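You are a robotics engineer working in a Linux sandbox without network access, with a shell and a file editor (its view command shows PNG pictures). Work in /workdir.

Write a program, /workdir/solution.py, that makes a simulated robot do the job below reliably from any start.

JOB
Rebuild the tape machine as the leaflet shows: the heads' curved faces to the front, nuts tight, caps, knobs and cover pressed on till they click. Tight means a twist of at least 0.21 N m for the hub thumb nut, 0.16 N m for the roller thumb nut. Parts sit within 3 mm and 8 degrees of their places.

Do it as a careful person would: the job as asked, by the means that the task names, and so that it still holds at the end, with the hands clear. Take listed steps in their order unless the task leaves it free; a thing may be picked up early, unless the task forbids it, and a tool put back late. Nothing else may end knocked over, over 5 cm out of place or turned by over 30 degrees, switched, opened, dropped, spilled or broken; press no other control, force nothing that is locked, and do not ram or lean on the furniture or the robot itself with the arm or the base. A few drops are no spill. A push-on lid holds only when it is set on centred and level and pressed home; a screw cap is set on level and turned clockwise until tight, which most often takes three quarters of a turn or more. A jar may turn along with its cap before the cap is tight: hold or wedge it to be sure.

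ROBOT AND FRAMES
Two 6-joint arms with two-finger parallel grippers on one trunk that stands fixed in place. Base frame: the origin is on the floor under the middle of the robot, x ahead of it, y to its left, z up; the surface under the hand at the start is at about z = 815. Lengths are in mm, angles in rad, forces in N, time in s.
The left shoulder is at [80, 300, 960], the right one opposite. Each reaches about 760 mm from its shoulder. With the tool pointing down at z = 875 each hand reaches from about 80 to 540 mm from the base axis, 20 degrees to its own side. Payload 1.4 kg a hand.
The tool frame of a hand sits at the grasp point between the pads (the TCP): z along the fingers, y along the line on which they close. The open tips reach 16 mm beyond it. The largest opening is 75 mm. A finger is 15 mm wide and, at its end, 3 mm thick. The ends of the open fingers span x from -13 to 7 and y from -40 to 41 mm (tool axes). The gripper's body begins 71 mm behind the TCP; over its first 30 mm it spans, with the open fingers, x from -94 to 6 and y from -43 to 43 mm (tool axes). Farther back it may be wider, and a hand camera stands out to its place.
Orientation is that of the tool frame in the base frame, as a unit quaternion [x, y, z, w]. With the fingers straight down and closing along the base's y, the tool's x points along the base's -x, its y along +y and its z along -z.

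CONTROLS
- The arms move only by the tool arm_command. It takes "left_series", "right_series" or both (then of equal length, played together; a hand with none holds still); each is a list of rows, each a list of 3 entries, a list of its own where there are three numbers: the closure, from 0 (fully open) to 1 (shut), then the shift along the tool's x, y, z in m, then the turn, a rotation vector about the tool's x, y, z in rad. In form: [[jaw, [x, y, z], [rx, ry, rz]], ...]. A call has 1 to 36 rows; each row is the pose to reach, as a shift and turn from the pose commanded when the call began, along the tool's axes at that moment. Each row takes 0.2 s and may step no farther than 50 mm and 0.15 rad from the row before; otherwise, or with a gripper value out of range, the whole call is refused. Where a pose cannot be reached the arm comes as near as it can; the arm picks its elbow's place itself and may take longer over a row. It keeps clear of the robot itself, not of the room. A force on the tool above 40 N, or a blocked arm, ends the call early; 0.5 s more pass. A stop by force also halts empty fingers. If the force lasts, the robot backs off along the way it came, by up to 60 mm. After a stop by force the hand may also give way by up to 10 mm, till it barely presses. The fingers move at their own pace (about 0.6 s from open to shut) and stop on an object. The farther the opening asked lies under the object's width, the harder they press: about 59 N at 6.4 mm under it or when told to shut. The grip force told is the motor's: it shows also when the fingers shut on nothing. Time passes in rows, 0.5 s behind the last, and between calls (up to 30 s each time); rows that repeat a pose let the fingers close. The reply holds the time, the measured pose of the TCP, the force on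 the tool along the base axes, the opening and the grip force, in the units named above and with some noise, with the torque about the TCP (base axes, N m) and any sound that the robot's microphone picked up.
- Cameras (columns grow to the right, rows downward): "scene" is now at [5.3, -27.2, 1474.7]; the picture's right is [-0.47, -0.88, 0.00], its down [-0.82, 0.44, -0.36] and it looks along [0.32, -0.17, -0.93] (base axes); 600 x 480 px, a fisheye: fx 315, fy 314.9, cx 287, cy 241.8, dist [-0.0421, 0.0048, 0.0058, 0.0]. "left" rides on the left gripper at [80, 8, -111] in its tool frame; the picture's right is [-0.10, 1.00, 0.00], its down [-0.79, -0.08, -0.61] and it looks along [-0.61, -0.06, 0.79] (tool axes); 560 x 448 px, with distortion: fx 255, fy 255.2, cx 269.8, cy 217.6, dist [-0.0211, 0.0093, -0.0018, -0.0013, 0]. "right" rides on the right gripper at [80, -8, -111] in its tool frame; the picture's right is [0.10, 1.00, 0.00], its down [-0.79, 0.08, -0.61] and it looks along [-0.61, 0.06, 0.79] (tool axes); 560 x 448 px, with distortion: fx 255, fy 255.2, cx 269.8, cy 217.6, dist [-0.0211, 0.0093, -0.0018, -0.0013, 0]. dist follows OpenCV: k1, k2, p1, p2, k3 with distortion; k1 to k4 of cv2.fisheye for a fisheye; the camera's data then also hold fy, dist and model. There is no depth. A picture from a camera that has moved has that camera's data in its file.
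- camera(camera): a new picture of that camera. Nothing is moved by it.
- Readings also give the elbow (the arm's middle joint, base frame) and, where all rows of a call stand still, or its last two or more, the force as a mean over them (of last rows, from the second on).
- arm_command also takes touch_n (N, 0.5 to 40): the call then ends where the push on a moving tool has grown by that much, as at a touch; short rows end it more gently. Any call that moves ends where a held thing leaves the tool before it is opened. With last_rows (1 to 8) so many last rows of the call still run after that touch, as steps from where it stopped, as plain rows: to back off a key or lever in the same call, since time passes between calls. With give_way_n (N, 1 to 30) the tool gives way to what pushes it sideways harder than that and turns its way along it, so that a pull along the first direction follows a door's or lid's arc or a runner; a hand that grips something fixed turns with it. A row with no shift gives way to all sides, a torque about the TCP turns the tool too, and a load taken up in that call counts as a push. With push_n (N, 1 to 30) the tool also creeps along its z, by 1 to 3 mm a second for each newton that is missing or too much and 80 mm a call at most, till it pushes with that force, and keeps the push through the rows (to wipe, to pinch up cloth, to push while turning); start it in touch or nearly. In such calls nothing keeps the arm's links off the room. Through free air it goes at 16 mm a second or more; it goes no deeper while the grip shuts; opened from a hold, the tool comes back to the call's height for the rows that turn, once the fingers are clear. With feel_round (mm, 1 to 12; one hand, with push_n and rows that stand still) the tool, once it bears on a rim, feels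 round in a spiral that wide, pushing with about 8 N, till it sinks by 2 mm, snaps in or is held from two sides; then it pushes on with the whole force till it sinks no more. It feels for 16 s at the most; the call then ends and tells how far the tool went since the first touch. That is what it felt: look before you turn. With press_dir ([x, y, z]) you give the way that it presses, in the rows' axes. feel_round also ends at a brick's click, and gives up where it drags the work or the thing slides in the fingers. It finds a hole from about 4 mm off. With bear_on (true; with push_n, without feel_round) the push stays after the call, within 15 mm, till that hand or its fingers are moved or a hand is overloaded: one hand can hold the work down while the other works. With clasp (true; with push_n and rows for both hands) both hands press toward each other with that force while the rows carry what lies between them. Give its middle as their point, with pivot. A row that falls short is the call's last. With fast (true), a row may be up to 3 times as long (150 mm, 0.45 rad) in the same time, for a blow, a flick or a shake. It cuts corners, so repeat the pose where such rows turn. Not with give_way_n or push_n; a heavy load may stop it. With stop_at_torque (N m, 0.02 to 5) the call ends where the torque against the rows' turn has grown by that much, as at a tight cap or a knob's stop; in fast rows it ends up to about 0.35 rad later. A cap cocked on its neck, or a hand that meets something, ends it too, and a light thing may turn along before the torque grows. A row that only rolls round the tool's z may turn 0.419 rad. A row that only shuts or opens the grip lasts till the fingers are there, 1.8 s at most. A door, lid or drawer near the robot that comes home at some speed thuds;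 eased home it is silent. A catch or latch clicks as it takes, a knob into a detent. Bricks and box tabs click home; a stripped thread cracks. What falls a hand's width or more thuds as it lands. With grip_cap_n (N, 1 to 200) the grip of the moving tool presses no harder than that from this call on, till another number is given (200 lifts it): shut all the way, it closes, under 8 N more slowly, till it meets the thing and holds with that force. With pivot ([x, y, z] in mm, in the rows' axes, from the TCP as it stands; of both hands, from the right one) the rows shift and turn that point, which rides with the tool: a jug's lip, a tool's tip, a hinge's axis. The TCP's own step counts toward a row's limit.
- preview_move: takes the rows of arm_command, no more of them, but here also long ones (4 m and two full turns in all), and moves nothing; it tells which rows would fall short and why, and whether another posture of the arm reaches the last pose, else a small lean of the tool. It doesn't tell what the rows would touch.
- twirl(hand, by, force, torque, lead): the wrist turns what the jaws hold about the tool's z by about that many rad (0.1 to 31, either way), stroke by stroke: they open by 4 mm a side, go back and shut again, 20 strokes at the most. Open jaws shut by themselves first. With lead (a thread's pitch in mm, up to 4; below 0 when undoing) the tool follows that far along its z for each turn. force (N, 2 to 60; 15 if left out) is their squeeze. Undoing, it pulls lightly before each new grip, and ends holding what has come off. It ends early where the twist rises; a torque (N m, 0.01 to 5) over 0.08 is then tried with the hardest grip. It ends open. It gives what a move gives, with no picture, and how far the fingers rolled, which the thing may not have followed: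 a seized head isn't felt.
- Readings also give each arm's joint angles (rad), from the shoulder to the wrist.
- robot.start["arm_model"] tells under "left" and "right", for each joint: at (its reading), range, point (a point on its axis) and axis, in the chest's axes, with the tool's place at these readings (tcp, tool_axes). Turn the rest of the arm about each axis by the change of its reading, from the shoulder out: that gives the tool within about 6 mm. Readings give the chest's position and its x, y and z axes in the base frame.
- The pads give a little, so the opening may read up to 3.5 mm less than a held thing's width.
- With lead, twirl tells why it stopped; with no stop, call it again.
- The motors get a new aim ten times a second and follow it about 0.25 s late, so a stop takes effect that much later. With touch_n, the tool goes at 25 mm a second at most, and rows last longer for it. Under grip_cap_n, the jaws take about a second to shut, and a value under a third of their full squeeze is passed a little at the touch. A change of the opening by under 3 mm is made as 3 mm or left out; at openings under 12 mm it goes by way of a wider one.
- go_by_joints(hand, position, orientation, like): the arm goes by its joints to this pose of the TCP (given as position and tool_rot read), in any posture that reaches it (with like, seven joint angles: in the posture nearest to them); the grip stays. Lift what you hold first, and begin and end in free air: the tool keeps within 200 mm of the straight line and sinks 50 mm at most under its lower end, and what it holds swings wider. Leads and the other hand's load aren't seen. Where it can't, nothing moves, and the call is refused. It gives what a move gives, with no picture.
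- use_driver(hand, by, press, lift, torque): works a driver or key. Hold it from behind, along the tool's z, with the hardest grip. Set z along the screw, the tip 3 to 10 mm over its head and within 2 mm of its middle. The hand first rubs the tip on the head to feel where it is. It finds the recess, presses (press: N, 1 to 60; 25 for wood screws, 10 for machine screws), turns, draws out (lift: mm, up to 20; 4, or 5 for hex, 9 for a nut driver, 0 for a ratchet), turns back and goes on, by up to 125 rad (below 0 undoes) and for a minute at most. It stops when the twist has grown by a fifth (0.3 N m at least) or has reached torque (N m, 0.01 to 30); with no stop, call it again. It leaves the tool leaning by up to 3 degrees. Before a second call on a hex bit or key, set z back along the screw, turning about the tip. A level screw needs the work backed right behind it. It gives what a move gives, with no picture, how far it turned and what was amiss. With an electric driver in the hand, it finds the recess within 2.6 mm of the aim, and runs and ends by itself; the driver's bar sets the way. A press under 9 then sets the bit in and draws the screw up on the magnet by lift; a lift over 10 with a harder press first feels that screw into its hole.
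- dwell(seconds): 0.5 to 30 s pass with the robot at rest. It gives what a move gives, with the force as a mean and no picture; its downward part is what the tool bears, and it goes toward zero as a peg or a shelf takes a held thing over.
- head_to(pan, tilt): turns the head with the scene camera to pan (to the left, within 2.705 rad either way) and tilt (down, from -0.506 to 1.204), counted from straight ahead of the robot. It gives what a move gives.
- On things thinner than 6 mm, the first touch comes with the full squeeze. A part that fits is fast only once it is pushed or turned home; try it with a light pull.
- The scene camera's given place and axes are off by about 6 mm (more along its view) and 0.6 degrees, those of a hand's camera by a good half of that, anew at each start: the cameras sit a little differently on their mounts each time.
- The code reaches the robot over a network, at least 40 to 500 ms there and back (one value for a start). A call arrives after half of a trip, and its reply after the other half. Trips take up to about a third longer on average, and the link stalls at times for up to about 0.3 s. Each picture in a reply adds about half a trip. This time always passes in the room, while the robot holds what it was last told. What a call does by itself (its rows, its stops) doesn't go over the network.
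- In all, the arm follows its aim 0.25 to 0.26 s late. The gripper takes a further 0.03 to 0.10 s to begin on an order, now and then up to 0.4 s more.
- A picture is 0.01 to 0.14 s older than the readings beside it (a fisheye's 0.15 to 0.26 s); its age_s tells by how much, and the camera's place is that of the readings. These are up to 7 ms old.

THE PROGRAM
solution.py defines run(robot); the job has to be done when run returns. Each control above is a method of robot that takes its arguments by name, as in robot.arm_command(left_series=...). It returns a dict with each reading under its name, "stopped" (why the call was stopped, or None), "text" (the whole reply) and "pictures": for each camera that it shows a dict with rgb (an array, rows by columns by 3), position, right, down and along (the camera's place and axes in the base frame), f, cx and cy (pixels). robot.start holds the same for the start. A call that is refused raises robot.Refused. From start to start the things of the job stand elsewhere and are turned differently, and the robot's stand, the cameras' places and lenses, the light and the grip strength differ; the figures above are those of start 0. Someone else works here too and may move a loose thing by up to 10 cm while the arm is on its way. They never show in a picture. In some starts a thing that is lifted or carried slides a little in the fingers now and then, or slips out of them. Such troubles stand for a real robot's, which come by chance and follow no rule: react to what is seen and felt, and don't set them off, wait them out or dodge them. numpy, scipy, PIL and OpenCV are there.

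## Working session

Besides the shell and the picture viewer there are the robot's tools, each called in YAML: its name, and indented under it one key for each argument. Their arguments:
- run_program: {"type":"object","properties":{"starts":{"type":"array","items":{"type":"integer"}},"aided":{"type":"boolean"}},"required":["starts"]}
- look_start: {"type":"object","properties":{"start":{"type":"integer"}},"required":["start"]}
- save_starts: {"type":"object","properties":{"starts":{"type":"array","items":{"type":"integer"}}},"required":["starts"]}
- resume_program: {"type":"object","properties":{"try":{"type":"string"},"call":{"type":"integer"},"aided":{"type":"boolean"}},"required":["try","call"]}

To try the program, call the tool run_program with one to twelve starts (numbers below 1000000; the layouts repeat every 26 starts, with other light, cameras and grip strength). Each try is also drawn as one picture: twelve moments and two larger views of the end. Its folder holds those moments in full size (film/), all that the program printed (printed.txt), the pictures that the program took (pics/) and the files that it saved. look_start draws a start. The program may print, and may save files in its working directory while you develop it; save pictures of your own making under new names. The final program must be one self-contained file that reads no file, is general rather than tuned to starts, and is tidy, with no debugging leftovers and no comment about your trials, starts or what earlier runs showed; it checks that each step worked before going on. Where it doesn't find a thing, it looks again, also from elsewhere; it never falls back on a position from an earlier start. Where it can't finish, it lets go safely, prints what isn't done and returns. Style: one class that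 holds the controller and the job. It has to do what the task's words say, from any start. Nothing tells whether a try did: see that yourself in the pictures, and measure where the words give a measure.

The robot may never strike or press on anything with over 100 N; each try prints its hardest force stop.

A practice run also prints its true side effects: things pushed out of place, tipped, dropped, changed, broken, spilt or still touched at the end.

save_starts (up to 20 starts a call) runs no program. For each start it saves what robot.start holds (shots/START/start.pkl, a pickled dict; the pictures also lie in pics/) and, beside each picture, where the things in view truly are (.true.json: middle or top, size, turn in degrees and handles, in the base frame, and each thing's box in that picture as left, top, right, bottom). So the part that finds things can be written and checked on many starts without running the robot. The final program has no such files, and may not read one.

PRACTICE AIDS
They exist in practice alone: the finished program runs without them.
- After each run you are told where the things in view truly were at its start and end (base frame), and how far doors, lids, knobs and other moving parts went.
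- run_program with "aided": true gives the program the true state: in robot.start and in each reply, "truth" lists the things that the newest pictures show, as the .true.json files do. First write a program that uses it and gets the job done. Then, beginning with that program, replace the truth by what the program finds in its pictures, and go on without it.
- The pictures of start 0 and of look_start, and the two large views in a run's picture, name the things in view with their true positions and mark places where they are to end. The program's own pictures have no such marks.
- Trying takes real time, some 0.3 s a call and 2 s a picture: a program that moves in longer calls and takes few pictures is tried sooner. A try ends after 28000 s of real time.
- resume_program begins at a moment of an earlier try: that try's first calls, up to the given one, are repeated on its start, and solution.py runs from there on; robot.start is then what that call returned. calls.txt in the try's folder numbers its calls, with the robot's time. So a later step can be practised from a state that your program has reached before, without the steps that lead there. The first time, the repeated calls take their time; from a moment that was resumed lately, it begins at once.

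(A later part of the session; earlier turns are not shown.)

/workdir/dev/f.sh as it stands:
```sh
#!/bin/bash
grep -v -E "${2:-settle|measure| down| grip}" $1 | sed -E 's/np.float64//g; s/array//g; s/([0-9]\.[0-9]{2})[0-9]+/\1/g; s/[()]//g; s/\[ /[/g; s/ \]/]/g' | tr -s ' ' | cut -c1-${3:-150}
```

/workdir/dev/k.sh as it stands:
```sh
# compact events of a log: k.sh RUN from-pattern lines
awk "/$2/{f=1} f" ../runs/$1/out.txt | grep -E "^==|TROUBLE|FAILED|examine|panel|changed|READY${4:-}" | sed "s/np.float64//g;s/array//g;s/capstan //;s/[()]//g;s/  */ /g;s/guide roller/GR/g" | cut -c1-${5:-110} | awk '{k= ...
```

```bash
cd /workdir/dev; sed -n 1,240p src/70_act.py
```

```text
    # ------------------------------------------------------------------------------------------------------ measuring

    def fit_standing(self, view, part, frame, spreads, kind=None):
        """Fit a part that stands near a pose to a picture, with these doubts about its x, y, z and yaw."""
        kind = kind or part.kind
        edges = part_edges(kind, (inverse(frame) @ view.pose)[:3, 3])
        edges = edges[unblocked(carried(frame, edges[:, :3]), view.pose[:3, 3], self.solids(without=part), slack=6)]

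        def frame_for(values):
            return pose(values[..., :3]) @ frame @ pose(axes=about(2, values[..., 3]))

        fit = fit_edges(view, lambda eye: edges, lambda values: swollen(frame_for(values), kind, values[..., 4]),
                        np.diag([*spreads[:3], spreads[3] if kind.box else 1e-3, SIZE_DOUBT]) ** 2,
                        reaches=(10, 7, 5, 3, 2, 2)[2 * (max(spreads) < 2.5):])
        fit.pose = frame_for(fit.values)
        fit.merit = merit(view, kind, fit)
        return fit

    def measure(self, view, part, spread):
        """Correct a standing part's place, and the hand's height, by a picture.  Returns whether that shows it."""
        spreads = (spread, spread, np.clip(view.doubt[2], 0.4, 3.0), 0.15)
        turns = np.arange(12 if part.kind.upright is part.kind and part.kind.box and spread > 3 else 1) * np.pi / 6
        fit = max((self.fit_standing(view, part, part.pose @ pose(axes=about(2, turn)), spreads) for turn in turns),
                  key=lambda fit: fit.merit)
        if fit.share < 0.65 and fit.seen > 40:
            steps, rises = np.arange(-14, 15, 7), [0] if view.located else np.arange(-10, 11, 5)
            starts = pose(vectors(*np.meshgrid(steps, steps, rises)).reshape(-1, 3)) @ part.pose
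            moved = max((self.fit_standing(view, part, start, (4, 4, spreads[2], 0.15)) for start in starts), key=lambda fit: fit.merit)
            fit = moved if moved.share > max(0.65, fit.share + 0.15) and moved.hits > fit.hits else fit
        say('  measure',view.call,view.located,view.doubt.round(1),(fit.pose-part.pose)[:3,3].round(1),fit.hits,fit.seen) #DBG
        if fit.share < 0.55 or fit.hits < 25:
            return False
        level = pose((part.pose - fit.pose)[2, 3] * UP)
        part.pose, view.arm.offset = level @ fit.pose, level @ view.arm.offset
        return True

    def sits_home(self, arm, part):
        """Look how a part stands on its post, and return whether that is as it should."""
        kind, seat = part.kind, part.seat
        yaws = np.arange(4) * np.pi / 2 if kind.name in HEAD_HUES else [0.0]
        starts = seat @ pose(np.outer(np.arange(0, entry_height(seat) + 3, 3), UP)[:, None], about(2, yaws)).reshape(-1, 4, 4)
        for attempt in range(3):
            view = self.look_at(part, arm) if attempt else self.look(arm)
            fit, askew = (max((self.fit_standing(view, part, start, spreads) for start in starts), key=lambda fit: fit.merit)
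                          for spreads in ((0.5, 0.5, 2, 0.03), (4, 4, 2, 0.12)))
            height = (fit.pose - seat)[2, 3]
            say('  height',view.call,view.located,height.round(1),'felt',(part.pose-seat)[2,3].round(1),fit.values[:2].round(1),heading_of(fit.pose).round(2),fit.hits,fit.seen,'askew',(askew.pose-seat)[:3,3].round(1),askew.hits,askew.seen,self.check(part)) #DBG
            if fit.share > max(0.55, askew.share - 0.2) and fit.hits >= 25:
                part.pose = pose((*seat[:2, 3], fit.pose[2, 3]), fit.pose[:3, :3])
                highest = {"loose": 4.5, "click": 2.8 if kind.box else 3.5, "screw": 2.5}[kind.fit]
                return -8 < height < highest and abs(heading_of(fit.pose)) < 0.5
            if attempt and view.located and askew.share > 0.65 and askew.hits >= 25:
                part.pose = askew.pose
                return False
        self.forget(part)
        raise Trouble(f"the {kind.name} is not seen on its post")

    def measure_held(self, view, part):
        """Fit a held part's pose in the hand to a picture.  It sits as it was gripped, unless that fits clearly worse."""
        kind, frame = part.kind, view.tool @ part.in_hand
        ahead = unit(np.cross(view.tool[:3, 1], frame[:3, 2]))
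        middle = pose(carried(view.tool, PAD[None])[0], np.c_[ahead, np.cross(frame[:3, 2], ahead), frame[:3, 2]])

        def fitted(spreads, start=None, turn=0.0):
            def frame_for(values):
                return middle @ from_twist(values[..., :6]) @ inverse(middle) @ frame @ pose(axes=about(2, turn))

            fit = fit_edges(view, lambda eye: part_edges(kind, eye), lambda values: swollen(frame_for(values), kind, values[..., 6]),
                            np.diag([*spreads, 0.03 if kind.box else 1e-3, SIZE_DOUBT]) ** 2, start, 0 * view.hidden, (6, 4, 3, 2, 2))
            fit.pose, fit.turn = frame_for(fit.values), turn
            return fit

        fit = max((fitted((1.5, 1.0, 1.2, 0.008, 0.01), turn=turn) for turn in np.arange(4 if kind.name in HEAD_HUES else 1) * np.pi / 2),
                  key=lambda fit: merit(view, kind, fit) * (0.7 if fit.turn else 1))
        if fit.share < 0.85 or np.linalg.norm(fit.values[:3]) > 2.5:
            slid = max((fitted((4.0, 1.0, 6.0, 0.008, 0.01), (x, 0, z, 0, 0, 0, 0), fit.turn)
                        for x in (0, -5, 5, -10, 10) for z in (0, -6, -12)), key=lambda fit: fit.hits)
            if slid.hits > fit.hits + 0.05 * fit.seen or slid.hits > 0.95 * fit.hits and slid.values[2] < -3:
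                fit = slid
        if fit.share < 0.7:
            tilts = sorted(np.arange(-12, 13) * 0.09, key=abs)[:25 if kind is COVER else 9]
            tipped = max((fitted((3.0, 1.0, 4.0, 0.015, 0.3), (0, 0, z, 0, tilt, 0, 0), fit.turn) for z in (0, -6) for tilt in tilts),
                         key=lambda fit: fit.hits)
            if tipped.share > fit.share + 0.12:
                fit = tipped
        say('  held',view.call,view.located,fit.values[:3].round(1),(fit.values[3:]*100).round(1),fit.hits,fit.seen,'TURNED'*bool(fit.turn)) #DBG
        if fit.share > 0.5:
            part.in_hand = inverse(view.tool) @ fit.pose
        return fit.share

    # ------------------------------------------------------------------------------------------------ moving one part

    def approach(self, part, pick):
        """Bring the open hand over a part and look at it.  Returns whether the grip that was planned still suits it."""
        arm, kind, planned = pick.arm, part.kind, part.pose

        def shows(view):
            coloured = self.sought(part) and part in self.observe(view)
            return part in self.parts and (self.measure(view, part, 4.0) or coloured)

        def inspect():
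            for _ in range(2):
                if part in self.parts and shows(self.look_at(part, arm)):
                    return True
            self.forget(part)
            return False

        def unchanged():
            if kind is COVER and abs(heading_of(inverse(planned) @ part.pose)) > np.pi / 2:
                part.pose = part.pose @ pose(axes=about(2, np.pi))
            change = to_twist(inverse(planned) @ part.pose)
            return part.kind is kind and np.linalg.norm(change[:3]) < 18 and abs(change[5]) < 0.3

        self.use(arm)
        if pick.blind and not (inspect() and unchanged()):
            return False
        self.travel(arm, pose(pick.out + 5 * UP) @ part.pose @ pick.hold, pick.opening)
        if not shows(self.look(arm)) and not pick.blind:
            arm.setbacks.append(arm.angles)
            if not (inspect() and unchanged()):
                return False
            self.travel(arm, pose(pick.out + 5 * UP) @ part.pose @ pick.hold, pick.opening)
            self.look(arm)
        if not (part in self.parts and unchanged()):
            return False
        way = angles_for(arm, pose(np.outer((0, 0.3, 0.6, 1), pick.out)) @ part.pose @ pick.hold)
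        pick.gap = self.clearance(arm, way, pick.opening, self.solids(without=part)).min()
        return pick.gap > -part.moves and joint_room(arm, way).min() > 0

    def pick_up(self, part, pick):
        """Grip a part that the hand stands over, and begin to lift it."""
        arm, kind = pick.arm, part.kind
        room = min(pick.gap, (pick.opening - pick.width) / 2)
        self.settle(arm, pose(pick.out) @ part.pose @ pick.hold, np.clip(room - 3, 1.2, 3.0))
        self.shift(arm, part.pose @ pick.hold)
        self.measure(self.look(arm), part, 2.0)
        goal = part.pose @ pick.hold
        say('  down',(goal - self.tool(arm))[:3, 3]) #DBG
        if 7 < self.distance_to(arm, goal) < 14:
            self.shift(arm, goal)
        if self.distance_to(arm, goal) > 7:
            self.move_straight(arm, pose(pick.out) @ self.relaxed(arm), 15)
            raise Trouble(f"the fingers did not come down round the {kind.name}")
        if self.distance_to(arm, goal) > 1.5:
            self.shift(arm, goal, wait=False)
        self.set_jaw(arm, 0)
        say('  grip',arm.opening,round(pick.width,1),(goal - self.tool(arm))[:3, 3]) #DBG
        if not (-4.5 - 4 * abs(pick.shift) < arm.opening - pick.width < 2.5
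                or not (pick.square and kind is kind.upright) and arm.opening > 10):
            self.set_jaw(arm, pick.opening, wait=False)
            self.move_straight(arm, pose(pick.out) @ self.aimed(arm), 15)
            self.forget(part)
            raise Trouble(f"what the fingers met is not as wide as the {kind.name}")
        part.in_hand, part.handled, arm.load, arm.width = inverse(self.tool(arm)) @ part.pose, True, part, pick.width
        part.in_hand[1, 3] = inverse(pick.hold)[1, 3]
        way = angles_for(arm, pose(np.outer((0.3, 0.6, 1), pick.out)) @ goal)
        if part.seat is not None:
            self.move_straight(arm, raised(self.aimed(arm), entry_height(part.seat) + 14 - (part.pose - part.seat)[2, 3]), 15, wait=False)
        elif self.clearance(arm, way, arm.opening, self.solids(), self.load_points(arm)).min() > 1:
            self.move_straight(arm, pose(pick.out) @ self.aimed(arm), 15, wait=False)
        part.seat = None

    def let_go(self, arm, part, frame):
        """Take the strain off the arm, open the fingers and draw them away upward."""
        self.move_straight(arm, raised(self.relaxed(arm), -1.0), 15, wait=False)
        self.set_jaw(arm, arm.opening + 9, wait=False)
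        part.in_hand, part.pose, arm.load = None, frame, None
        self.move_straight(arm, raised(self.aimed(arm), part.kind.height + 12), 15)

    def put_down(self, arm, frame):
        """Stand the held part on the table or the panel."""
        part = arm.load
        self.travel(arm, raised(frame @ inverse(part.in_hand), 16))
        self.measure_held(self.look(arm), part)
        frame = frame @ pose(axes=about(2, np.round(heading_of(inverse(frame) @ self.held_pose(arm)) / (np.pi / 2)) * np.pi / 2))
        self.shift(arm, raised(frame, -5) @ inverse(part.in_hand), 6)
        self.let_go(arm, part, pose((*self.held_pose(arm)[:2, 3], frame[2, 3]), frame[:3, :3]))
        part.moves, part.sharpness = part.moves + 1, 0.5

    def check_hold(self, view):
        part = view.arm.load
        if view.arm.opening < 5 or self.measure_held(view, part) < 0.45:
            raise Trouble(f"the {part.kind.name} does not sit well in the fingers")

    def regrip(self, arm, quarters, pitches, point=None):
        """Stand the held part, tipped by some quarter turns about the fingers' closing line; swing the opened hand round it
        to the first of some pitches that there is room for, and grip it again: near its top, or at a given point of it.

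        Where the hand can't lean far enough, the part drops the last few degrees.
        """
        part, kind, solids, opening = arm.load, arm.load.kind, self.solids(), min(arm.width + 18, FULL_OPENING)
        across = part.in_hand[1, :3]
        lying = resting(kind, about(1, quarters * QUARTER) @ about(2, np.arctan2(across[0], across[1])))
        point = carried(lying, np.reshape(point or max(kind.height - 10, min(kind.height - 3, 12)) * UP, (1, 3)))[0]
        if kind.box:
            point[2] = max(point[2], carried(lying, part_hull(kind))[:, 2].max() - 18.5)

        def swing(tilt=0.0):
            first = lying @ inverse(part.in_hand)
            first = first @ pose(PAD, about(1, tilt * np.sign(pitch_of(first)))) @ pose(-PAD)
            rest = pose(point, tool_axes(0, np.linspace(pitch_of(first), pitch, 7)[1:])) @ pose(-PAD)
            return off_the_ground(np.concatenate([first[None], rest]), np.array([2.5, 7, 7, 7, 7, 6, 3.5]))

        spots = pose(self.free_spots(30, solids, self.tool(arm)[:3, 3], count=30)[:, None], about(2, HEADINGS[::2])).reshape(-1, 4, 4)
        tilts, outs = np.arange(1 if kind is COVER and quarters % 2 else 4) * 0.07, np.tile(20 * UP, (len(spots), 1))
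        for pitch in pitches:
            costs = np.array([self.rate(arm, spots @ swing(tilt)[0], outs, opening, solids) + 25 * tilt for tilt in tilts])
            costs += self.rate(arm, spots @ swing()[-1], outs, opening, solids)
            if np.isfinite(costs).any():
                break
        else:
            raise Trouble(f"there is no room to turn the {kind.name}")
        tilt, spot = tilts[np.argmin(costs.min(1))], spots[np.argmin(costs.min(0))]
        say('== regrip',kind.name,arm.hand,self.robot.t,len(self.robot.log),quarters,pitch_of(lying@inverse(part.in_hand)).round(2),round(pitch,2),tilt,spot[:3,3].round(),costs.min()) #DBG
        self.use(arm)
        self.travel(arm, raised(spot @ swing(tilt)[0], 16))
        self.measure_held(self.look(arm), part)
        self.shift(arm, raised(spot @ swing(tilt)[0], -5), 6)
        say('  touch',(self.tool(arm)-spot@swing(tilt)[0])[:3,3],arm.force) #DBG
        spot[:3, 3] += np.maximum((self.tool(arm) - spot @ swing(tilt)[0])[:3, 3], (-np.inf, -np.inf, -2))
        tools = spot @ swing(tilt)
        self.move_straight(arm, raised(self.relaxed(arm), -1.0), 15, wait=False)
        try:
            self.set_jaw(arm, opening)
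            self.note_bias(arm)
            self.follow(arm, angles_for(arm, arm.bias @ tools[1:]), 16)
            self.settle(arm, tools[-1], 2.0)
        finally:
            self.set_jaw(arm, 0)
            part.in_hand = inverse(self.tool(arm)) @ spot @ lying
            part.in_hand[1, 3] = 0
        say('  swung',(self.tool(arm)-tools[-1])[:3,3],arm.force,arm.opening) #DBG
        self.move_straight(arm, raised(self.aimed(arm), 45), 12)
        self.check_hold(self.look(arm))

    def stow(self, arm, **options):
        """Stand the held part in a waiting place; first grip it anew till the fingers come from above."""
        part = arm.load
        for _ in range(4):
```

```bash
cd /workdir/dev; sed -n 241,470p src/70_act.py
```

```text
            pitch = pitch_of(inverse(part.in_hand))
            if LEAST_PITCH < pitch < 0.75:
                break
            quarters = np.ceil((pitch - MOST_PITCH - 0.2) / QUARTER) if pitch > 0 else np.floor((pitch - LEAST_PITCH + 0.2) / QUARTER)
            farthest = (MOST_PITCH + 0.1 * (part.kind is COVER), 0.0, LEAST_PITCH)[int(np.sign(quarters)) + 1]
            self.regrip(arm, quarters, farthest * np.array([1, 0.8, 0.6, 0.3]) + (quarters == 0) * np.sign(pitch) * np.array([0, 0.2, 0.4, 0.6]))
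        frames, onward = self.waiting_places(part, pose(SEATS[part.kind.name][0]), **options)
        put = self.best_put(arm, inverse(part.in_hand), arm.width, frames, part.kind.height + 10, self.solids(), onward)
        if put.cost == np.inf:
            raise Trouble(f"the hand reaches no free place for the {part.kind.name}")
        self.use(arm)
        self.put_down(arm, put.frame)

    # ------------------------------------------------------------------------------------------------ fitting one part

    def carrying(self, arm, seat, spot, heights):
        """Joint angles that bring the held part's foot to heights over a spot of its seat."""
        return angles_for(arm, arm.bias @ pose(vectors(*spot, heights)) @ seat @ inverse(arm.load.in_hand))

    def peck(self, arm, seat, touches, spot, level, lift):
        """Lift the held part, set it down on a spot of a level, and add to the touches where its foot has come to rest.

        Each joint comes from the same side every time, so that its friction leaves much the same lag, which is
        allowed for from then on.
        """
        path = self.carrying(arm, seat, spot, level + np.r_[lift, np.linspace(lift / 2, -PECK_DEPTH, 5)])
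        path[0] -= 0.0015 * lift * np.where(path[-1] < path[0] - 0.002, -1, 1)
        clear = max(0, level + lift / 2 - (inverse(arm.bias) @ self.aimed(arm) @ arm.load.in_hand - seat)[2, 3])
        self.follow(arm, np.array([angles_for(arm, raised(self.aimed(arm), clear)), path[0]]), 25, path[1:])
        landed = (self.held_pose(arm) - seat)[:3, 3]
        arm.bias = pose((*np.clip(spot - landed[:2], -3.5, 3.5) / (1.2 + len(touches) ** 0.7), 0)) @ arm.bias
        touches.append(landed)
        say('  peck',np.array(spot),landed,round(level,1),arm.force[2]) #DBG

    def seek_hole(self, arm, seat, touches, middle, doubt, lift, tries):
        """Peck at the likeliest spots till the held part sinks in.  Each touch on top rules out the spot where it was."""
        offsets = SEARCH_SPOTS - middle
        for _ in range(tries):
            chances = (1 + np.einsum("xyi,ij,xyj->xy", offsets, np.linalg.inv(doubt), offsets) / 4) ** -3
            top = top_level(touches)
            for touch in touches:
                near = np.exp(-(np.linalg.norm(SEARCH_SPOTS - touch[:2], axis=2) / 1.2) ** 4)
                chances *= 0.02 + near if touch[2] < top - SUNK_IN else 1 - 0.9 * near
            self.peck(arm, seat, touches, SEARCH_SPOTS.reshape(-1, 2)[np.argmax(gaussian_filter(chances, 3.5))], top, lift)
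            if touches[-1][2] < top - SUNK_IN:
                return True
        return False

    def thread_on(self, arm, seat, attempt):
        """Feel for the post with the held part, and return whether it has gone on.

        The first touch is made beside the post's middle, to feel its height.  The camera judges distance worst: what
        the height was out by moves the guess along its line of sight, and the doubt is longest along that line.
        """
        part, entry, touches, error = arm.load, entry_height(seat), [], 0.0
        view = self.look(arm)
        if self.measure_held(view, part) < 0.45 or np.linalg.norm(to_twist(inverse(seat) @ self.held_pose(arm))[3:]) > 0.6:
            raise Trouble(f"the {part.kind.name} does not sit well in the fingers")
        sight = unit((view.tool @ part.in_hand - view.pose)[:3, 3])
        self.note_bias(arm)
        self.peck(arm, seat, touches, 6 * (np.array([1, 0]) if part.kind.box else (-1) ** attempt * unit(view.tool[:2, 1])), entry, 9)
        if touches[0][2] > entry - 6.5:
            middle = sight[:2] * (0.25 + 0.49 * (entry - touches[0][2])) / max(np.hypot(*sight[:2]), 0.5)
            doubt = (0.8 ** 2 * np.eye(2) + 0.7 ** 2 * np.outer(sight[:2], sight[:2])) * (1 + attempt)
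            if not self.seek_hole(arm, seat, touches, middle, doubt, 9, 11):
                return False
            error = top_level(touches) - entry
            say('  IN',part.kind.name,len(touches),'sight',sight,'across',unit(view.tool[:2,1]),'middle',middle,'landed',touches[-1],'top',round(error,2)) #DBG
        elif np.hypot(*touches[0][:2]) > 3.5:
            return False
        correction = pose((*-touches[-1][:2] * (part.kind is not COVER), -error))
        part.in_hand = inverse(self.tool(arm)) @ correction @ self.held_pose(arm)
        return True

    def slide_down(self, arm, seat):
        """Take the held part down its post; where it catches on a shoulder, feel for the way over that.

        Returns the height that it has got to.
        """
        landed = (self.held_pose(arm) - seat)[:3, 3] * UP
        for _ in range(5):
            aim = max(landed[2] - 26, -8)
            self.follow(arm, self.carrying(arm, seat, landed[:2] / 2, np.array([aim])), 6)
            landed = (self.held_pose(arm) - seat)[:3, 3]
            say('  home',landed,arm.force) #DBG
            if landed[2] > max(aim + 7, 3.3 if arm.load.kind is COVER else 11):
                touches = [landed]
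                found = self.seek_hole(arm, seat, touches, np.zeros(2), np.eye(2), 3, 6)
                landed = touches[-1]
                if not found:
                    break
            elif aim < -4:
                break
        return landed[2]

    def set_on_post(self, arm, seat):
        """Carry the held part to its seat and leave it there, as far down as it goes.  Caps and knobs are pressed on."""
        part, kind, entry = arm.load, arm.load.kind, entry_height(seat)
        frame = self.best_seating(arm, inverse(part.in_hand), arm.width, kind, seat, self.solids()).frame
        self.clicked = False
        for attempt in range(3):
            self.travel(arm, raised(frame @ inverse(part.in_hand), entry + 12))
            if self.thread_on(arm, frame, attempt) and (kind.fit == "screw" or self.slide_down(arm, frame) < entry - 5):
                break
            self.move_straight(arm, raised(self.relaxed(arm), entry + 22 - (self.held_pose(arm) - seat)[2, 3]), 15, wait=False)
        else:
            raise Trouble(f"the {kind.name} did not go onto its post")
        part.seat, frame = seat, raised(frame, (self.held_pose(arm) - seat)[2, 3])
        if kind.fit == "click" and not kind.box:
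            self.bear_down(arm, frame[:3, 3] + kind.height / 2 * UP, np.inf)
        self.let_go(arm, part, frame)

    def turning_arc(self, kind, seat):
        """The hand that can turn a nut farthest in one stroke, and its tool's poses along that stroke."""
        headings, solids, best = -np.arange(0, 4 * np.pi, ARC_STEP), self.solids(), (-np.inf, None, None)
        solids = [solid for solid in solids if np.hypot(*(solid[:2] - seat[:2, 3])) > 3 or solid[7] < seat[2, 3] + 1]
        for arm in self.arms.values():
            for pitch in PITCHES[3:]:
                tools = seat @ holds(kind, headings, pitch, STYLES[0])[0]
                angles = angles_for(arm, tools)
                free = (joint_room(arm, angles) > 0.12) & (joint_room(arm, angles_for(arm, raised(tools, 35))) > 0.03)
                if free.any():
                    free[free] = self.clearance(arm, angles[free], kind.grip + 12, solids) > 2
                ends = np.flatnonzero(np.diff(np.r_[False, free, False])).reshape(-1, 2)
                for first, last in ends:
                    score = min((last - first) * ARC_STEP, 2.7) * (1 - 0.3 * abs(pitch)) * (1 + 0.15 * (arm is self.working))
                    spare = max(0, (last - first - 54) // 2)
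                    if score > best[0]:
                        best = (score, arm, tools[first + spare:last - spare])
        if best[0] < 0.2:
            raise Trouble("no hand can turn the nut")
        return best[1:]

    def twist_felt(self, arm, seat):
        """The torque on the hand about an upright axis."""
        lever = self.deck[:3, :3] @ (self.tool(arm) - seat)[:3, 3] / 1000
        return (arm.moment + np.cross(lever, arm.force))[2]

    def tighten(self, part):
        """Turn a nut clockwise, stroke by stroke, and return whether it has come tight.

        The strokes are brisk while the nut stands high, then watchful, and once the twist rises they are cut into
        small steps till it is well over the mark.
        """
        kind, seat = part.kind, part.seat
        arm, arc = self.turning_arc(kind, seat)
        height, at, lead = (part.pose - seat)[2, 3], len(arc) // 2, ARC_STEP * kind.pitch / (2 * np.pi)
        say('  arc',arm.hand,len(arc)*ARC_STEP,np.arccos(-arc[0,2,2]).round(2),height.round(1)) #DBG
        self.use(arm)
        self.travel(arm, raised(arc[at], height + 18), kind.grip + 12)
        self.look(arm)
        self.settle(arm, raised(arc[at], height + 16), 1.5)
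        self.shift(arm, raised(arc[at], height), wait=False)
        arc = inverse(arm.offset) @ arc
        self.set_jaw(arm, 0)
        free, wary, firm, turned = [0.06], 0, 0, 0.0
        while firm < 8 and turned < 70 and abs(arm.opening - kind.grip + 1) < 4:
            brisk = not wary and height - len(arc) * lead > 1.2
            if at == len(arc) - 1:
                at = 0
                self.set_jaw(arm, kind.grip + 12, wait=False)
                self.follow(arm, angles_for(arm, raised(arc[::-1], height)), 56, wait=False, fast=True)
                self.set_jaw(arm, 0, wait=not brisk, fast=True)
            last = min(at + 2, len(arc) - 1) if wary else len(arc) - 1
            path = angles_for(arm, raised(arc[at + 1:last + 1], height - (3 if turned < 4 else 1)))
            if brisk:
                self.follow(arm, path, 56, fast=True)
            elif wary:
                self.follow(arm, path, 28)
            elif self.follow(arm, path, 28, may_stop=True, stop_at_torque=0.35):
                wary, last = 4, at + np.argmin(np.abs(wrap(heading_of(arc[at:]) - heading_of(true_tool(arm, arm.angles)))))
            twist = self.twist_felt(arm, seat) - np.median(free)
            if not wary:
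                free.append(twist + np.median(free))
            wary = 4 if twist > 0.17 else max(wary - 1, 0)
            firm = firm + (4 if twist > 0.42 else 1) if twist > 1.5 * kind.torque else 0
            turned, height, at = turned + (last - at) * ARC_STEP, max(0, height - (last - at) * lead), last
            part.pose = raised(seat, height)
            say('  turn',round(turned,1),'h',round(height,1),'twist',twist.round(2),np.median(free).round(2),(self.tool(arm)-arm.offset@arc[at])[:3,3].round(1),arm.opening,wary) #DBG
        self.let_go(arm, part, part.pose)
        return self.sits_home(arm, part) and firm >= 8

    @staticmethod
    def bearing(arm, angles, point):
        """How far beyond these angles the joints must be told to go for the tool to bear down on a point with 1 N."""
        tools = true_tool(arm, angles + np.vstack([np.zeros(6), 1e-5 * np.eye(6)]))
        moves = carried(tools[1:] @ inverse(tools[0]), point[None])[:, 0] - point
        return -moves[:, 2] / 1e-5 / 1000 / JOINT_STIFFNESS

    def bear_down(self, arm, point, leeway):
        """Press down on a point, harder and harder, till it clicks or the tool has slid by the leeway; then ease off."""
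        angles, start, last = arm_angles(arm, arm.aim), self.aimed(arm), 0
        push = self.bearing(arm, angles, point)
        for force in (13, 20, 26, 31, 36, 41, 46):
            stopped = self.follow(arm, angles + np.outer(np.linspace(last, force, 5)[1:], push), 10, may_stop=True)
            last, slid = force, np.linalg.norm((self.tool(arm) - inverse(arm.bias) @ start)[:2, 3])
            say('  push',force,(self.tool(arm)-inverse(arm.bias)@start)[:3,3].round(1),arm.force,stopped,self.clicked) #DBG
            if self.clicked or stopped or slid > leeway:
                break
        self.follow(arm, np.linspace(arm_angles(arm, arm.aim), arm.angles, 8)[1:], 25)

    def press_home(self, part):
        """Press on a part's top with the shut fingers, in a posture that gives little, and return whether it has clicked."""
        top, solids = part.pose[:3, 3] + part.kind.height * UP, self.solids(without=part)
        heading, pitch = (a.ravel() for a in np.meshgrid(HEADINGS, np.arange(-3, 8) / 10))
        corners = vectors(np.interp(pitch, (-0.1, 0.1), (-5, 5.5)), 0, FINGER_TIP)
        tools = pose(top, tool_axes(heading, pitch)) @ pose(-corners)
        options = []
        for arm in self.arms.values():
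            costs = self.rate(arm, tools, np.tile(15 * UP, (len(tools), 1)), 0, solids) + 2 * (arm is not self.working)
            for i in np.argsort(costs)[:60]:
                angles = angles_for(arm, tools[i])
                strain = 38 * self.bearing(arm, angles, top)
                room = min(joint_room(arm, angles + strain) * 100, body_room(arm, angles + strain))
                options.append((costs[i] + 15 * np.abs(strain).max() + max(3 - room, 0), arm, tools[i]))
        _, arm, tool = min(options, key=lambda option: option[0])
        self.use(arm)
        self.travel(arm, raised(tool, 12), 0)
        self.look(arm)
        self.settle(arm, raised(tool, 10), 1.5)
        self.shift(arm, tool, wait=False)
        self.bear_down(arm, top, (part.kind.box or [part.kind.radius])[0] - 3)
        self.move_straight(arm, raised(self.relaxed(arm), 30), 15)
        return self.sits_home(arm, part) and self.clicked
```

```bash
cd /workdir/dev; cat src/55_see.py
```

```text
    # ------------------------------------------------------------------------------------------- what is on the table

    @staticmethod
    def sought(part):
        """Whether a part is told by its colours.  Those on the machine, and those known to have fallen, go by their edges."""
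        return part.in_hand is None and part.seat is None and part.pose[2, 3] < TABLE + 30 and (part.suspect or part.kind is part.kind.upright)

    def blockers(self, view):
        """All that may hide a loose part in a picture."""
        solids = [solid for solid in self.fixtures if solid[7] > TABLE] + [
            solid for part in self.parts if part.in_hand is None and not self.sought(part) for solid in part_solids(part.kind, part.pose)]
        for arm in self.arms.values():
            joints = carried(arm.base, arm_frames(arm, arm.angles)[1])
            hand = carried(self.tool(arm), np.array([(-20, 0, -25), (-45, 0, -90), (60, 0, -115)], float))
            for x, y, z in np.vstack([*np.linspace(joints[:-1], joints[1:], 4), hand]):
                if np.linalg.norm((x, y, z) - view.pose[:3, 3]) > 220 or arm is not view.arm:
                    solids.append(block(x, y, 60, 60, z - 55, z + 55))
        return solids

    def observe(self, view):
        """Bring the list of things on the table up to date with a picture.  Returns those that it shows."""
        if not read_colours(view, self.table, self.blockers(view)):
            return []
        eye, reach, shown = view.pose[:3, 3], view.focal[0] * (4.0 if view.fisheye else 2.2), []
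        ranges = np.linalg.norm(self.spots - eye, axis=1)
        clear = (sample(view.depth, project(view, self.spots + 10 * UP)) > ranges - 10) & (ranges < reach)
        self.sharpness = np.maximum(self.sharpness, clear * view.focal[0] / ranges)
        self.surveyed |= self.sharpness > 0.25
        loose = [part for part in self.parts if self.sought(part)]
        fallen = [shape for kind in KINDS.values() if kind in self.lost and self.wanted(kind) for shape in FALLEN[kind]]
        for matches in find_parts(view, self.spots[ranges < reach], [*KINDS.values(), *fallen]):
            best = max(matches, key=lambda match: match.score)
            gaps = [apart(part, best) for part in loose]
            part = loose[np.argmin(gaps)] if min(gaps, default=1) < 1 else new_part(best.kind, best.pose, bool(self.lost))
            matches = matches if part.suspect else matches[:len(KINDS)]
            for match in matches:
                match.share = match.score > 0.3 * best.score and self.fit_standing(view, part, match.pose, (3, 3, 1, 0.15), match.kind).share
                match.worth = max(match.score / best.score, 0) + 1.5 * match.share
            matches.sort(key=lambda match: match.worth)
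            known = part in self.parts and part.kind.upright is matches[-1].kind.upright
            place = best.pose[None, :3, 3] + 2 * UP
            if (matches[-1].share < (0.3 if known else 0.5) or part in shown or not self.on_table(place, 20)
                    or distances(place, TABS) < min(best.kind.radius / 2, 7)):
                continue
            shown.append(part)
            if part not in self.parts:
                self.parts.append(part)
            distance = np.linalg.norm(best.pose[:3, 3] - eye)
            sharpness = best.shown / best.whole * view.focal[0] / distance
            by_kind = {match.kind.upright: match for match in matches}
            for kind, match in by_kind.items():
                part.votes[kind] = part.votes.get(kind, 0) + sharpness ** 3 * match.worth
            match = by_kind[max(by_kind, key=lambda kind: part.votes[kind] * (1 if self.wanted(kind) else 0.75))]
            sharpness *= (best.shown / best.whole) ** 2 * (1 if view.located or distance < 260 else 0.3)
            if sharpness > 0.6 * part.sharpness or match.kind.upright is not part.kind.upright:
                part.kind, part.pose, part.sharpness = match.kind, match.pose, max(sharpness, part.sharpness)
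        for part in loose:
            distance = np.linalg.norm(part.pose[:3, 3] - eye)
            if part not in shown and view.focal[0] / distance > min(0.7, part.sharpness):
                spots = project(view, carried(part.pose, FACES[part.kind][:, :3]))
                visible = sample(view.open.astype(np.float32), spots) > 0.9
                if (visible.mean() > 0.5 and sample(view.explained, spots)[visible].mean() > 0.8
                        and self.fit_standing(view, part, part.pose, (3, 3, 1, 0.15)).share < 0.65):
                    self.forget(part, lost=False)
        return shown

    def wanted(self, kind):
        """How many parts of a kind have still to be fitted."""
        return COUNTS[kind.name] - sum(part.kind is kind.upright and part.seated for part in self.parts)

    def forget(self, part, *frames, lost=True):
        """Give up a part's place; all round it, and round other poses, wants looking at again.  What is lost may have fallen."""
        if lost:
            self.lost.add(part.kind.upright)
        self.parts = [other for other in self.parts if other is not part]
        for frame in frames or [part.pose]:
            self.sharpness[np.linalg.norm((self.spots - frame[:3, 3])[:, :2], axis=1) < 150] = 0

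    def mistrust(self, part):
        """Forget a part that is in the way or beyond reach, where more of its kind are known than there can be."""
        if len(self.loose_parts(part.kind.upright)) > self.wanted(part.kind) and not part.handled:
            self.forget(part, lost=False)

    def survey_with_head(self):
        for arm in self.arms.values():
            self.park(arm)
        views = [self.look_with_head(np.arctan2(*self.deck[1::-1, 3]) / 2 + pan, 0.95) for pan in (-0.45, 0.45, 0)]
        for view in views:
            self.locate(view, np.diag([8] * 3 + [0.015] * 3) ** 2)
        if self.spots is None:
            readable = [view for view in views if read_colours(view, self.table, self.blockers(view))]
            self.table, solids = find_furnishings(readable, self.shelf)
            self.fixtures += solids
            spots = plan_grid((-400, -800), (500, 800), 4, TABLE).reshape(-1, 3)
            spots = spots[self.on_table(spots, 6) & (self.reaches(spots).min(0) < 800)]
            self.spots = spots[distances(spots + 10 * UP, self.fixtures, 8) > 4]
            self.sharpness, self.surveyed = np.zeros(len(self.spots)), np.zeros(len(self.spots), bool)
            self.bare_panel = panel_tones(views[-1])
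        for view in views:
            self.observe(view)
        return views[-1]

    def search_panel(self, view, kind):
        """Look closely for a lost part where the panel has changed since the start and no known part stands."""
        change = panel_tones(view) - self.bare_panel
        change = cv2.GaussianBlur(np.linalg.norm(change - np.median(change, (0, 1)), axis=-1), (0, 0), 2.5)
        known = outlines(view, [carried(part.pose, part_hull(part.kind)) for part in self.parts if part.in_hand is None], 3)
        change[sample(known, project(view, PANEL_GRID)) > 0] = 0
        while change.max() > 0.25 and len(self.loose_parts(kind)) < self.wanted(kind):
            near = np.linalg.norm(PANEL_GRID - PANEL_GRID.reshape(-1, 3)[np.argmax(change)], axis=-1) < 2 * kind.radius + 10
            self.confirm(new_part(kind, pose(np.average(PANEL_GRID[near], 0, change[near] ** 2) * (1, 1, 0)), True))
            change[near] = 0

    def search_tops(self, kind):
        """Look closely whether a lost part has come to rest on top of one that is fitted."""
        for base in [part for part in self.parts if part.seated]:
            top, half = raised(base.pose, base.kind.height), np.array(base.kind.box or [base.kind.radius] * 2)
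            covered = distances(top[None, :3, 3] + 3 * UP, self.solids(without=base, fixed=False))[0] < 0
            if covered or half.min() < 11 or len(self.loose_parts(kind)) >= self.wanted(kind):
                continue
            part = new_part(kind, top, True)
            view, places = self.look_at(part), carried(top, plan_grid(3 - half, half, 9, 0.0).reshape(-1, 3))
            fit = max((self.fit_standing(view, part, pose(place, axes), (4, 4, 1, 0.15), shape)
                       for shape, axes in attitudes(kind) for place in places), key=lambda fit: fit.merit)
            say('  top of',base.kind.name,view.call,view.located,fit.pose[:3,3].round(),fit.hits,fit.seen,round(fit.merit,2)) #DBG
            if fit.share > 0.6:
                self.confirm(new_part(kind, pose((*fit.pose[:2, 3], top[2, 3])), True))

    def confirm(self, part):
        """Take a part that may have fallen to a place into the list, if close pictures show it there."""
        self.parts.append(part)
        share = self.examine(part)
        say('  panel',part.kind.name,part.pose[:3,3].round(),round(share,2)) #DBG
        if share < 0.55:
            self.parts.remove(part)

    def in_doubt(self, part):
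        return part.suspect and part.kind.upright in self.lost and part.seat is None

    def examine(self, part):
        """Tell from close pictures how a part lies that may have fallen.  Returns the share of its edges that shows."""
        kind, guesses, rounds = part.kind.upright, attitudes(part.kind.upright), []
        for _ in range(3):
            view = self.look_at(part)
            if self.sought(part):
                self.observe(view)
            if part not in self.parts or part.kind.upright is not kind:
                return 0.0
            spreads, places = (4, 4, np.clip(view.doubt[2], 0.4, 3.0), 0.15), part.pose[:3, 3] + 6 * NEIGHBOURS
            rounds.append([max((self.fit_standing(view, part, pose(place, axes), spreads, shape) for place in places),
                               key=lambda fit: fit.merit) for shape, axes in guesses])
            best = np.argmax(np.sum([[fit.merit for fit in fits] for fits in rounds], 0) * [1 + 0.1 * (shape is kind) for shape, _ in guesses])
            fit = max((fits[best] for fits in rounds), key=lambda fit: fit.merit)
            part.kind, part.pose = guesses[best][0], pose((*fit.pose[:2, 3], part.pose[2, 3]), fit.pose[:3, :3])
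            say('  examine',view.call,view.located,kind.name,part.kind.attitude[2,:3].round().astype(int),part.pose[:3,3].round(),heading_of(part.pose).round(1),rounds[-1][best].hits,rounds[-1][best].seen,self.check(part)) #DBG
        part.suspect, part.sharpness = False, max(part.sharpness, 0.6)
        return np.mean(sorted(fits[best].share for fits in rounds)[1:])

    def on_table(self, points, margin):
        """Whether points lie a margin in from the table's edges; an edge that the shelf hides needs none."""
        x, y, yaw, deep, wide = self.table[:5]
        inside = ((deep, wide) - np.abs((points - (x, y, 0)) @ about(2, yaw))[..., :2]).min(-1)
        return inside > margin * (distances(points * (1, 1, 0), [self.shelf], 30) > 20)

    def viewpoints(self, arm):
        """Joint angles at which a hand stands in free air with its camera looking down."""
        if arm.viewpoints is None:
            swing, bend, rise, pitch, yaw, roll = np.random.default_rng(0).uniform(
                (-1.1, 0, 0.1, -0.5, -0.5, -1.95), (1.1, 1, 0.9, 1.1, 0.5, 1.95), (9000, 6)).T
            elbow = 0.45 + 1.7 * bend ** 2
            angles = vectors(swing, np.pi / 2 - rise - elbow / 2, elbow, rise - elbow / 2 - np.pi / 2 - pitch, yaw, roll)
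            tools = true_tool(arm, angles)
            angles = angles[(joint_room(arm, angles) > 0.08) & (arm.side * carried(self.deck, tools[:, :3, 3])[:, 1] > -120)
                            & (tools[:, 2, 3] > 65) & (tools[:, 2, 3] < 330) & ((tools @ arm.mount)[:, 2, 2] < -0.35)]
            arm.viewpoints = angles[self.clearance(arm, angles, FULL_OPENING, self.fixtures, most=40) > 22][:2500]
        return arm.viewpoints

    def look_for(self, points, wanted=0.0, arms=None):
        """Take the picture that adds most to the sharpness, in pixels per mm, with which points have been seen."""
        options = []
        for arm in arms or self.arms.values():
            angles, view, load = self.viewpoints(arm), arm.last_view, self.load_points(arm)
            opening = arm.opening if arm.load else FULL_OPENING
            cameras = self.camera_pose(arm, angles, arm.errors)
            eyes, lens = cameras[:, None, :3, 3], Record(**{**vars(view), "pose": np.eye(4)})
            lens.hidden = outlines(lens, [carried(inverse(arm.mount), body) for body in gripper_bodies(opening) + [load] * bool(arm.load)], 15)
            lens.hidden[:20] = lens.hidden[:, :20] = lens.hidden[:, -20:] = 1
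            seen = in_sight(lens, carried(inverse(cameras), points)) & unblocked(points, eyes, self.walls(), 4)
            sharpness = np.minimum(view.focal[0] / np.linalg.norm(points - eyes, axis=-1), 1.2) * unit(eyes - points)[..., 2] ** 0.3
            gains = (seen * np.maximum(sharpness - wanted, 0)).sum(1)
            gains *= 1 + 0.3 * in_sight(lens, carried(inverse(cameras), DECK_CORNERS)).mean(1) + 0.1 * (arm is self.working)
            best = np.argsort(-gains)[:300]
            best = best[np.argmax(self.clearance(arm, angles[best], opening, self.solids(), load, 20) > 15)]
            options.append((gains[best], arm, best))
        _, arm, index = max(options, key=lambda option: option[0])
        angles, arm.viewpoints = arm.viewpoints[index], np.delete(arm.viewpoints, index, 0)
        self.use(arm)
        self.travel(arm, true_tool(arm, angles), 0 if arm.load else FULL_OPENING)
        return self.look(arm)

    def survey_with_hands(self):
        """Look once at what has been seen worst."""
        urgent = np.flatnonzero(self.sharpness < 0.2)
        chosen = np.r_[urgent[::1 + len(urgent) // 250], np.arange(0, len(self.spots), 1 + len(self.spots) // 150)]
        self.observe(self.look_for(self.spots[chosen] + 12 * UP, self.sharpness[chosen]))

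    def look_at(self, part, arm=None):
        return self.look_for(carried(part.pose, part_hull(part.kind)[::5] * (1, 1, 0.5) + part.kind.height / 2 * UP), arms=arm and [arm])

    def loose_parts(self, *kinds):
        """The parts of some kinds that are still to be fitted: first those that are or were in hand, then the best seen."""
        return sorted((part for part in self.parts if part.kind.upright in kinds and not (part.seated or part.passed_over)),
                      key=lambda part: (part.in_hand is None, not part.handled, -part.sharpness))

    def take_stock(self, *kinds):
        """Look about till enough parts of these kinds are known.  Things of which there are too many are looked at first.

        A thing that was passed over counts again when a long search has turned up nothing better.
        """
        inspected = []
        for attempt in range(40):
            for part in self.parts:
                part.passed_over &= attempt < 26
            missing = [kind.name for kind in kinds if len(self.loose_parts(kind)) < self.wanted(kind)]
            if not missing:
                return
            say('  search',missing,attempt,(self.sharpness<0.2).sum()) #DBG
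            doubtful = [part for part in self.loose_parts(*KINDS.values()) if part not in inspected and part.seat is None
                        and len(self.loose_parts(part.kind.upright)) > self.wanted(part.kind)]
            if attempt % 13 == (0 if len(kinds) == 1 else 12):
                if attempt:
                    self.sharpness *= 0.3
                    self.lost.update(KINDS[name] for name in missing)
                view = self.survey_with_head()
                for kind in kinds:
                    if kind in self.lost:
                        self.search_panel(view, kind)
                    if kind in self.lost and attempt:
                        self.search_tops(kind)
            elif doubtful:
                inspected.append(min(doubtful, key=lambda part: part.sharpness))
                self.observe(self.look_at(inspected[-1]))
            else:
                self.survey_with_hands()
        if not all(self.loose_parts(kind) for kind in kinds):
            raise Trouble(f"no {missing[0]} was found")
```

```bash
cd /workdir/dev; wc -l ../runs/050_start1012/out.txt; ./k.sh 050_start1012 "capstan" 60 "" 150
```

```text
469 ../runs/050_start1012/out.txt
== sleeve 266.6 99 [102. 411.] False 'left', 0.0, 0.0, 'pitch', 0.1, ''
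== sleeve 293.0 110 [-90. 158.] True 'right', 0.0, 0.0, 'pitch', 0.0, ''
== roller thumb nut 333.0 128 [ -73. -370.] True 'right', 0.0, 0.0, 'pitch', 0.0, ''
 TROUBLE 349.7 stopped in row 12 right hand: the held thing left the tool; the commanded pose is now the measured one
 examine 191 True roller thumb nut [-1 0 0] [-51. -38. 28.] 1.6 62 87 
 examine 193 True roller thumb nut [-1 0 0] [-51. -38. 28.] 1.6 53 88 
 panel roller thumb nut [-47. -32. 28.] 0.67
== roller thumb nut [-1 0 0] 479.8 196 [-47. -32.] True 'right', 0.3, 0.3, 'pitch', 0.3, ''
 TROUBLE 503.7 what the fingers met is not as wide as the roller thumb nut
 examine 260 True roller thumb nut [ 0 0 -1] [-48. 28. 29.] 0.0 33 97 
 examine 262 True roller thumb nut [-1 0 0] [-49. 29. 29.] 0.3 54 87 
 examine 264 True roller thumb nut [-1 0 0] [-49. 29. 29.] 0.3 41 87 
 panel roller thumb nut [-49. 29. 29.] 0.55
 examine 269 True roller thumb nut [-1 0 0] [-39. -38. 28.] 3.1 58 84 
 examine 271 True roller thumb nut [-1 0 0] [-46. -40. 28.] 0.0 61 86 
 panel roller thumb nut [-46. -40. 28.] 0.69
== roller thumb nut [-1 0 0] 661.9 274 [-46. -40.] True 'right', 0.7, 0.7, 'pitch', 0.7, ''
 changed roller thumb nut [-46. -40.]
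 examine 332 True roller thumb nut [ 0 0 -1] [-71. -98. 20.] 0.0 60 97 
 examine 334 True roller thumb nut [ 0 0 -1] [-71. -98. 20.] 0.0 56 96 
 panel roller thumb nut [-71. -98. 20.] 0.6
== roller thumb nut [ 0 0 -1] 809.9 337 [-71. -98.] True 'right', 0.2, 0.2, 'pitch', 0.1, ''
 TROUBLE 836.0 what the fingers met is not as wide as the roller thumb nut
 examine 404 True roller thumb nut [-1 0 0] [-48. 31. 29.] 0.0 60 87 
 examine 406 True roller thumb nut [-1 0 0] [-48. 31. 29.] 0.0 58 85 
 panel roller thumb nut [-48. 31. 29.] 0.69
== roller thumb nut [-1 0 0] 978.6 409 [-48. 31.] True 'right', 0.8, 0.8, 'pitch', -0.2, ''
 TROUBLE 993.9 what the fingers met is not as wide as the roller thumb nut
 examine 469 True roller thumb nut [-1 0 0] [-41. 29. 29.] 1.6 66 88 
 examine 472 True roller thumb nut [-1 0 0] [-39. 38. 29.] -1.5 63 88 
 examine 474 True roller thumb nut [-1 0 0] [-42. 35. 29.] 0.0 58 87 
 panel roller thumb nut [-42. 35. 29.] 0.69
== roller thumb nut [-1 0 0] 1136.4 475 [-42. 35.] True 'right', 1.0, 1.0, 'pitch', 0.9, ''
 TROUBLE 1161.7 what the fingers met is not as wide as the roller thumb nut
 examine 538 True roller thumb nut [-1 0 0] [-77. -92. 20.] -0.8 59 84 
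 examine 540 True roller thumb nut [-1 0 0] [ -77. -100. 20.] -0.2 53 87 
 examine 542 True roller thumb nut [-1 0 0] [ -80. -101. 20.] -0.4 54 86 
 panel roller thumb nut [ -80. -101. 20.] 0.62
== roller thumb nut [-1 0 0] 1294.3 543 [ -80. -101.] True 'right', 3.6, 3.6, 'pitch', 0.8, ''
 changed roller thumb nut [ -80. -101.]
 examine 604 True roller thumb nut [-1 0 0] [-52. 25. 29.] -0.0 48 87 
 examine 606 True roller thumb nut [-1 0 0] [-52. 20. 29.] -0.0 54 87 
 examine 608 True roller thumb nut [-1 0 0] [-55. 25. 29.] 0.0 53 78 
 panel roller thumb nut [-55. 25. 29.] 0.65
== roller thumb nut [-1 0 0] 1453.3 609 [-55. 25.] True 'right', 2.1, 2.1, 'pitch', -0.1, ''
 TROUBLE 1478.1 what the fingers met is not as wide as the roller thumb nut
 examine 678 True roller thumb nut [-1 0 0] [-56. 32. 29.] -3.1 59 87 
 examine 680 True roller thumb nut [-1 0 0] [-57. 30. 29.] -0.1 58 87 
 panel roller thumb nut [-57. 30. 29.] 0.63
== roller thumb nut [-1 0 0] 1630.1 683 [-57. 30.] True 'left', 0.9, 0.9, 'pitch', 0.9, ''
 changed roller thumb nut [-57. 30.]
 examine 744 True roller thumb nut [-1 0 0] [-51. -86. 20.] 2.3 47 85 
 examine 746 True roller thumb nut [-1 0 0] [-54. -93. 20.] -2.4 55 87 
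 examine 748 True roller thumb nut [-1 0 0] [-53. -95. 20.] -2.6 50 88 
 panel roller thumb nut [-53. -95. 20.] 0.6
== roller thumb nut [-1 0 0] 1794.2 749 [-53. -95.] True 'right', 0.8, 0.8, 'pitch', 0.7, ''
 TROUBLE 1819.0 what the fingers met is not as wide as the roller thumb nut
 examine 817 True roller thumb nut [-1 0 0] [-41. -36. 28.] 0.0 60 88 
 examine 819 True roller thumb nut [-1 0 0] [-41. -36. 28.] 0.0 54 87 
 examine 821 True roller thumb nut [-1 0 0] [-48. -36. 28.] -0.5 65 84 
```

```bash
cd /workdir/dev; ls ../runs/050_start1012 ../runs/050_start1012/film; ./f.sh ../runs/050_start1012/out.txt "settle" 170 | sed -n 45,85p; sed -n 8,30p ../runs/050_start1012/calls.txt | cut -c1-200 | head -5
```

```text
../runs/050_start1012:
calls.txt
film
film.png
log.pkl
out.txt
pics
printed.txt
solution.py
state_ready.pkl
views.pkl

../runs/050_start1012/film:
00_0s.png
01_581s.png
02_1103s.png
03_1396s.png
04_1659s.png
05_1827s.png
06_2009s.png
07_2187s.png
08_2289s.png
09_2351s.png
10_2513s.png
11_2604s.png
 measure 87 False [3.1 2.4 4.3] [-0.8 0.3 1.6] 114 114
 measure 90 False [3.3 2.5 4.5] [-0.5 0.7 1.2] 110 113
 down [0.76 1.09 -0.05]
 grip 33.8 36.0 [0.39 1.29 1.15]
 held 93 True [-0.3 -0. -0.5] [0.1 0.6 -0. -0.1] 107 111 
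 peck [0.04 6. ] [0.74 6.58 29.02] 32.0 13.0
 peck [1.75 0. ] [3.02 0.72 15.94] 29.0 0.6
 IN pinch roller 2 sight [0.81 0.04 -0.59] across [0.01 1. ] middle [1.71 0.08] landed [3.02 0.72 15.94] top -2.98
 home [0.57 0.1 0.81] [-1.9 -0.9 10.2]
 height 98 True 0.2 felt 0.8 [0.5 -0.2] -0.0 89 96 askew [2.5 -0.2 -1.6] 93 96 T[1. 0. 0.] 0
== capstan sleeve 266.6 99 [102. 411.] False 'left', 0.0, 0.0, 'pitch', 0.1, ''
 measure 101 False [2.2 2.4 2.7] [2.3 -0.9 -3.] 66 67
 measure 104 False [2.5 2.6 2.8] [-0.2 -0.4 1.3] 63 67
 down [-1.87 0.04 -0.79]
 grip 13.8 16.0 [0.49 -0.58 2.66]
 held 107 True [-0.4 0.5 -0.] [0.3 0.2 -0. 0.1] 56 67 
== capstan sleeve 293.0 110 [-90. 158.] True 'right', 0.0, 0.0, 'pitch', 0.0, ''
 measure 112 True [0.1 0.2 0.2] [-0.9 3.7 -0.1] 65 67
 measure 115 True [0.1 0.2 0.2] [-0.1 -0. -0.1] 64 67
 down [-0.43 -2.56 -3.09]
 grip 14.8 16.0 [0.27 0.36 2.05]
 held 118 True [0.7 -0.2 -0.7] [0.8 -0.1 0. -0.5] 65 67 
 peck [-0.01 6. ] [1.61 4.38 24.09] 26.0 9.0
 peck [1.25 0. ] [2.62 -1.14 23.91] 24.1 9.5
 peck [1. 0.25] [-0.98 0.56 23.92] 24.0 9.4
 peck [1.25 0.25] [1.83 -0.65 23.81] 23.9 9.0
 peck [1. 0.5] [2.54 0.76 23.81] 23.9 9.7
 peck [0.75 0.25] [0.16 1.27 10.18] 23.9 -0.5
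 IN capstan sleeve 6 sight [0.54 0.04 -0.84] across [-0. 1.] middle [1.18 0.09] landed [0.16 1.27 10.18] top -2.09
 home [0.21 0.37 0.43] [0.1 -0.3 6.]
 height 127 True -0.7 felt 0.4 [-0.1 0.] -0.0 61 67 askew [0.4 0. -1.6] 61 67 T[1. 0. 0.] 0
== roller thumb nut 333.0 128 [-73. -370.] True 'right', 0.0, 0.0, 'pitch', 0.0, ''
 measure 129 False [1.8 1.6 1.8] [0.1 -0.3 1.2] 64 64
 measure 132 False [1.9 1.7 1.9] [-0.1 0.1 -0.1] 64 64
 down [-1.07 1.34 -2.69]
 grip 24.7 26.0 [0.23 -0.35 -0.03]
 TROUBLE 349.7 stopped in row 12 right hand: the held thing left the tool; the commanded pose is now the measured one
 search ['roller thumb nut'] 0 7312
 search ['roller thumb nut'] 1 2064
 search ['roller thumb nut'] 2 5306
 search ['roller thumb nut'] 3 5305
8 12.1 s camera
9 13.8 s head_to
10 14.8 s dwell
11 14.9 s camera
12 16.3 s head_to
```

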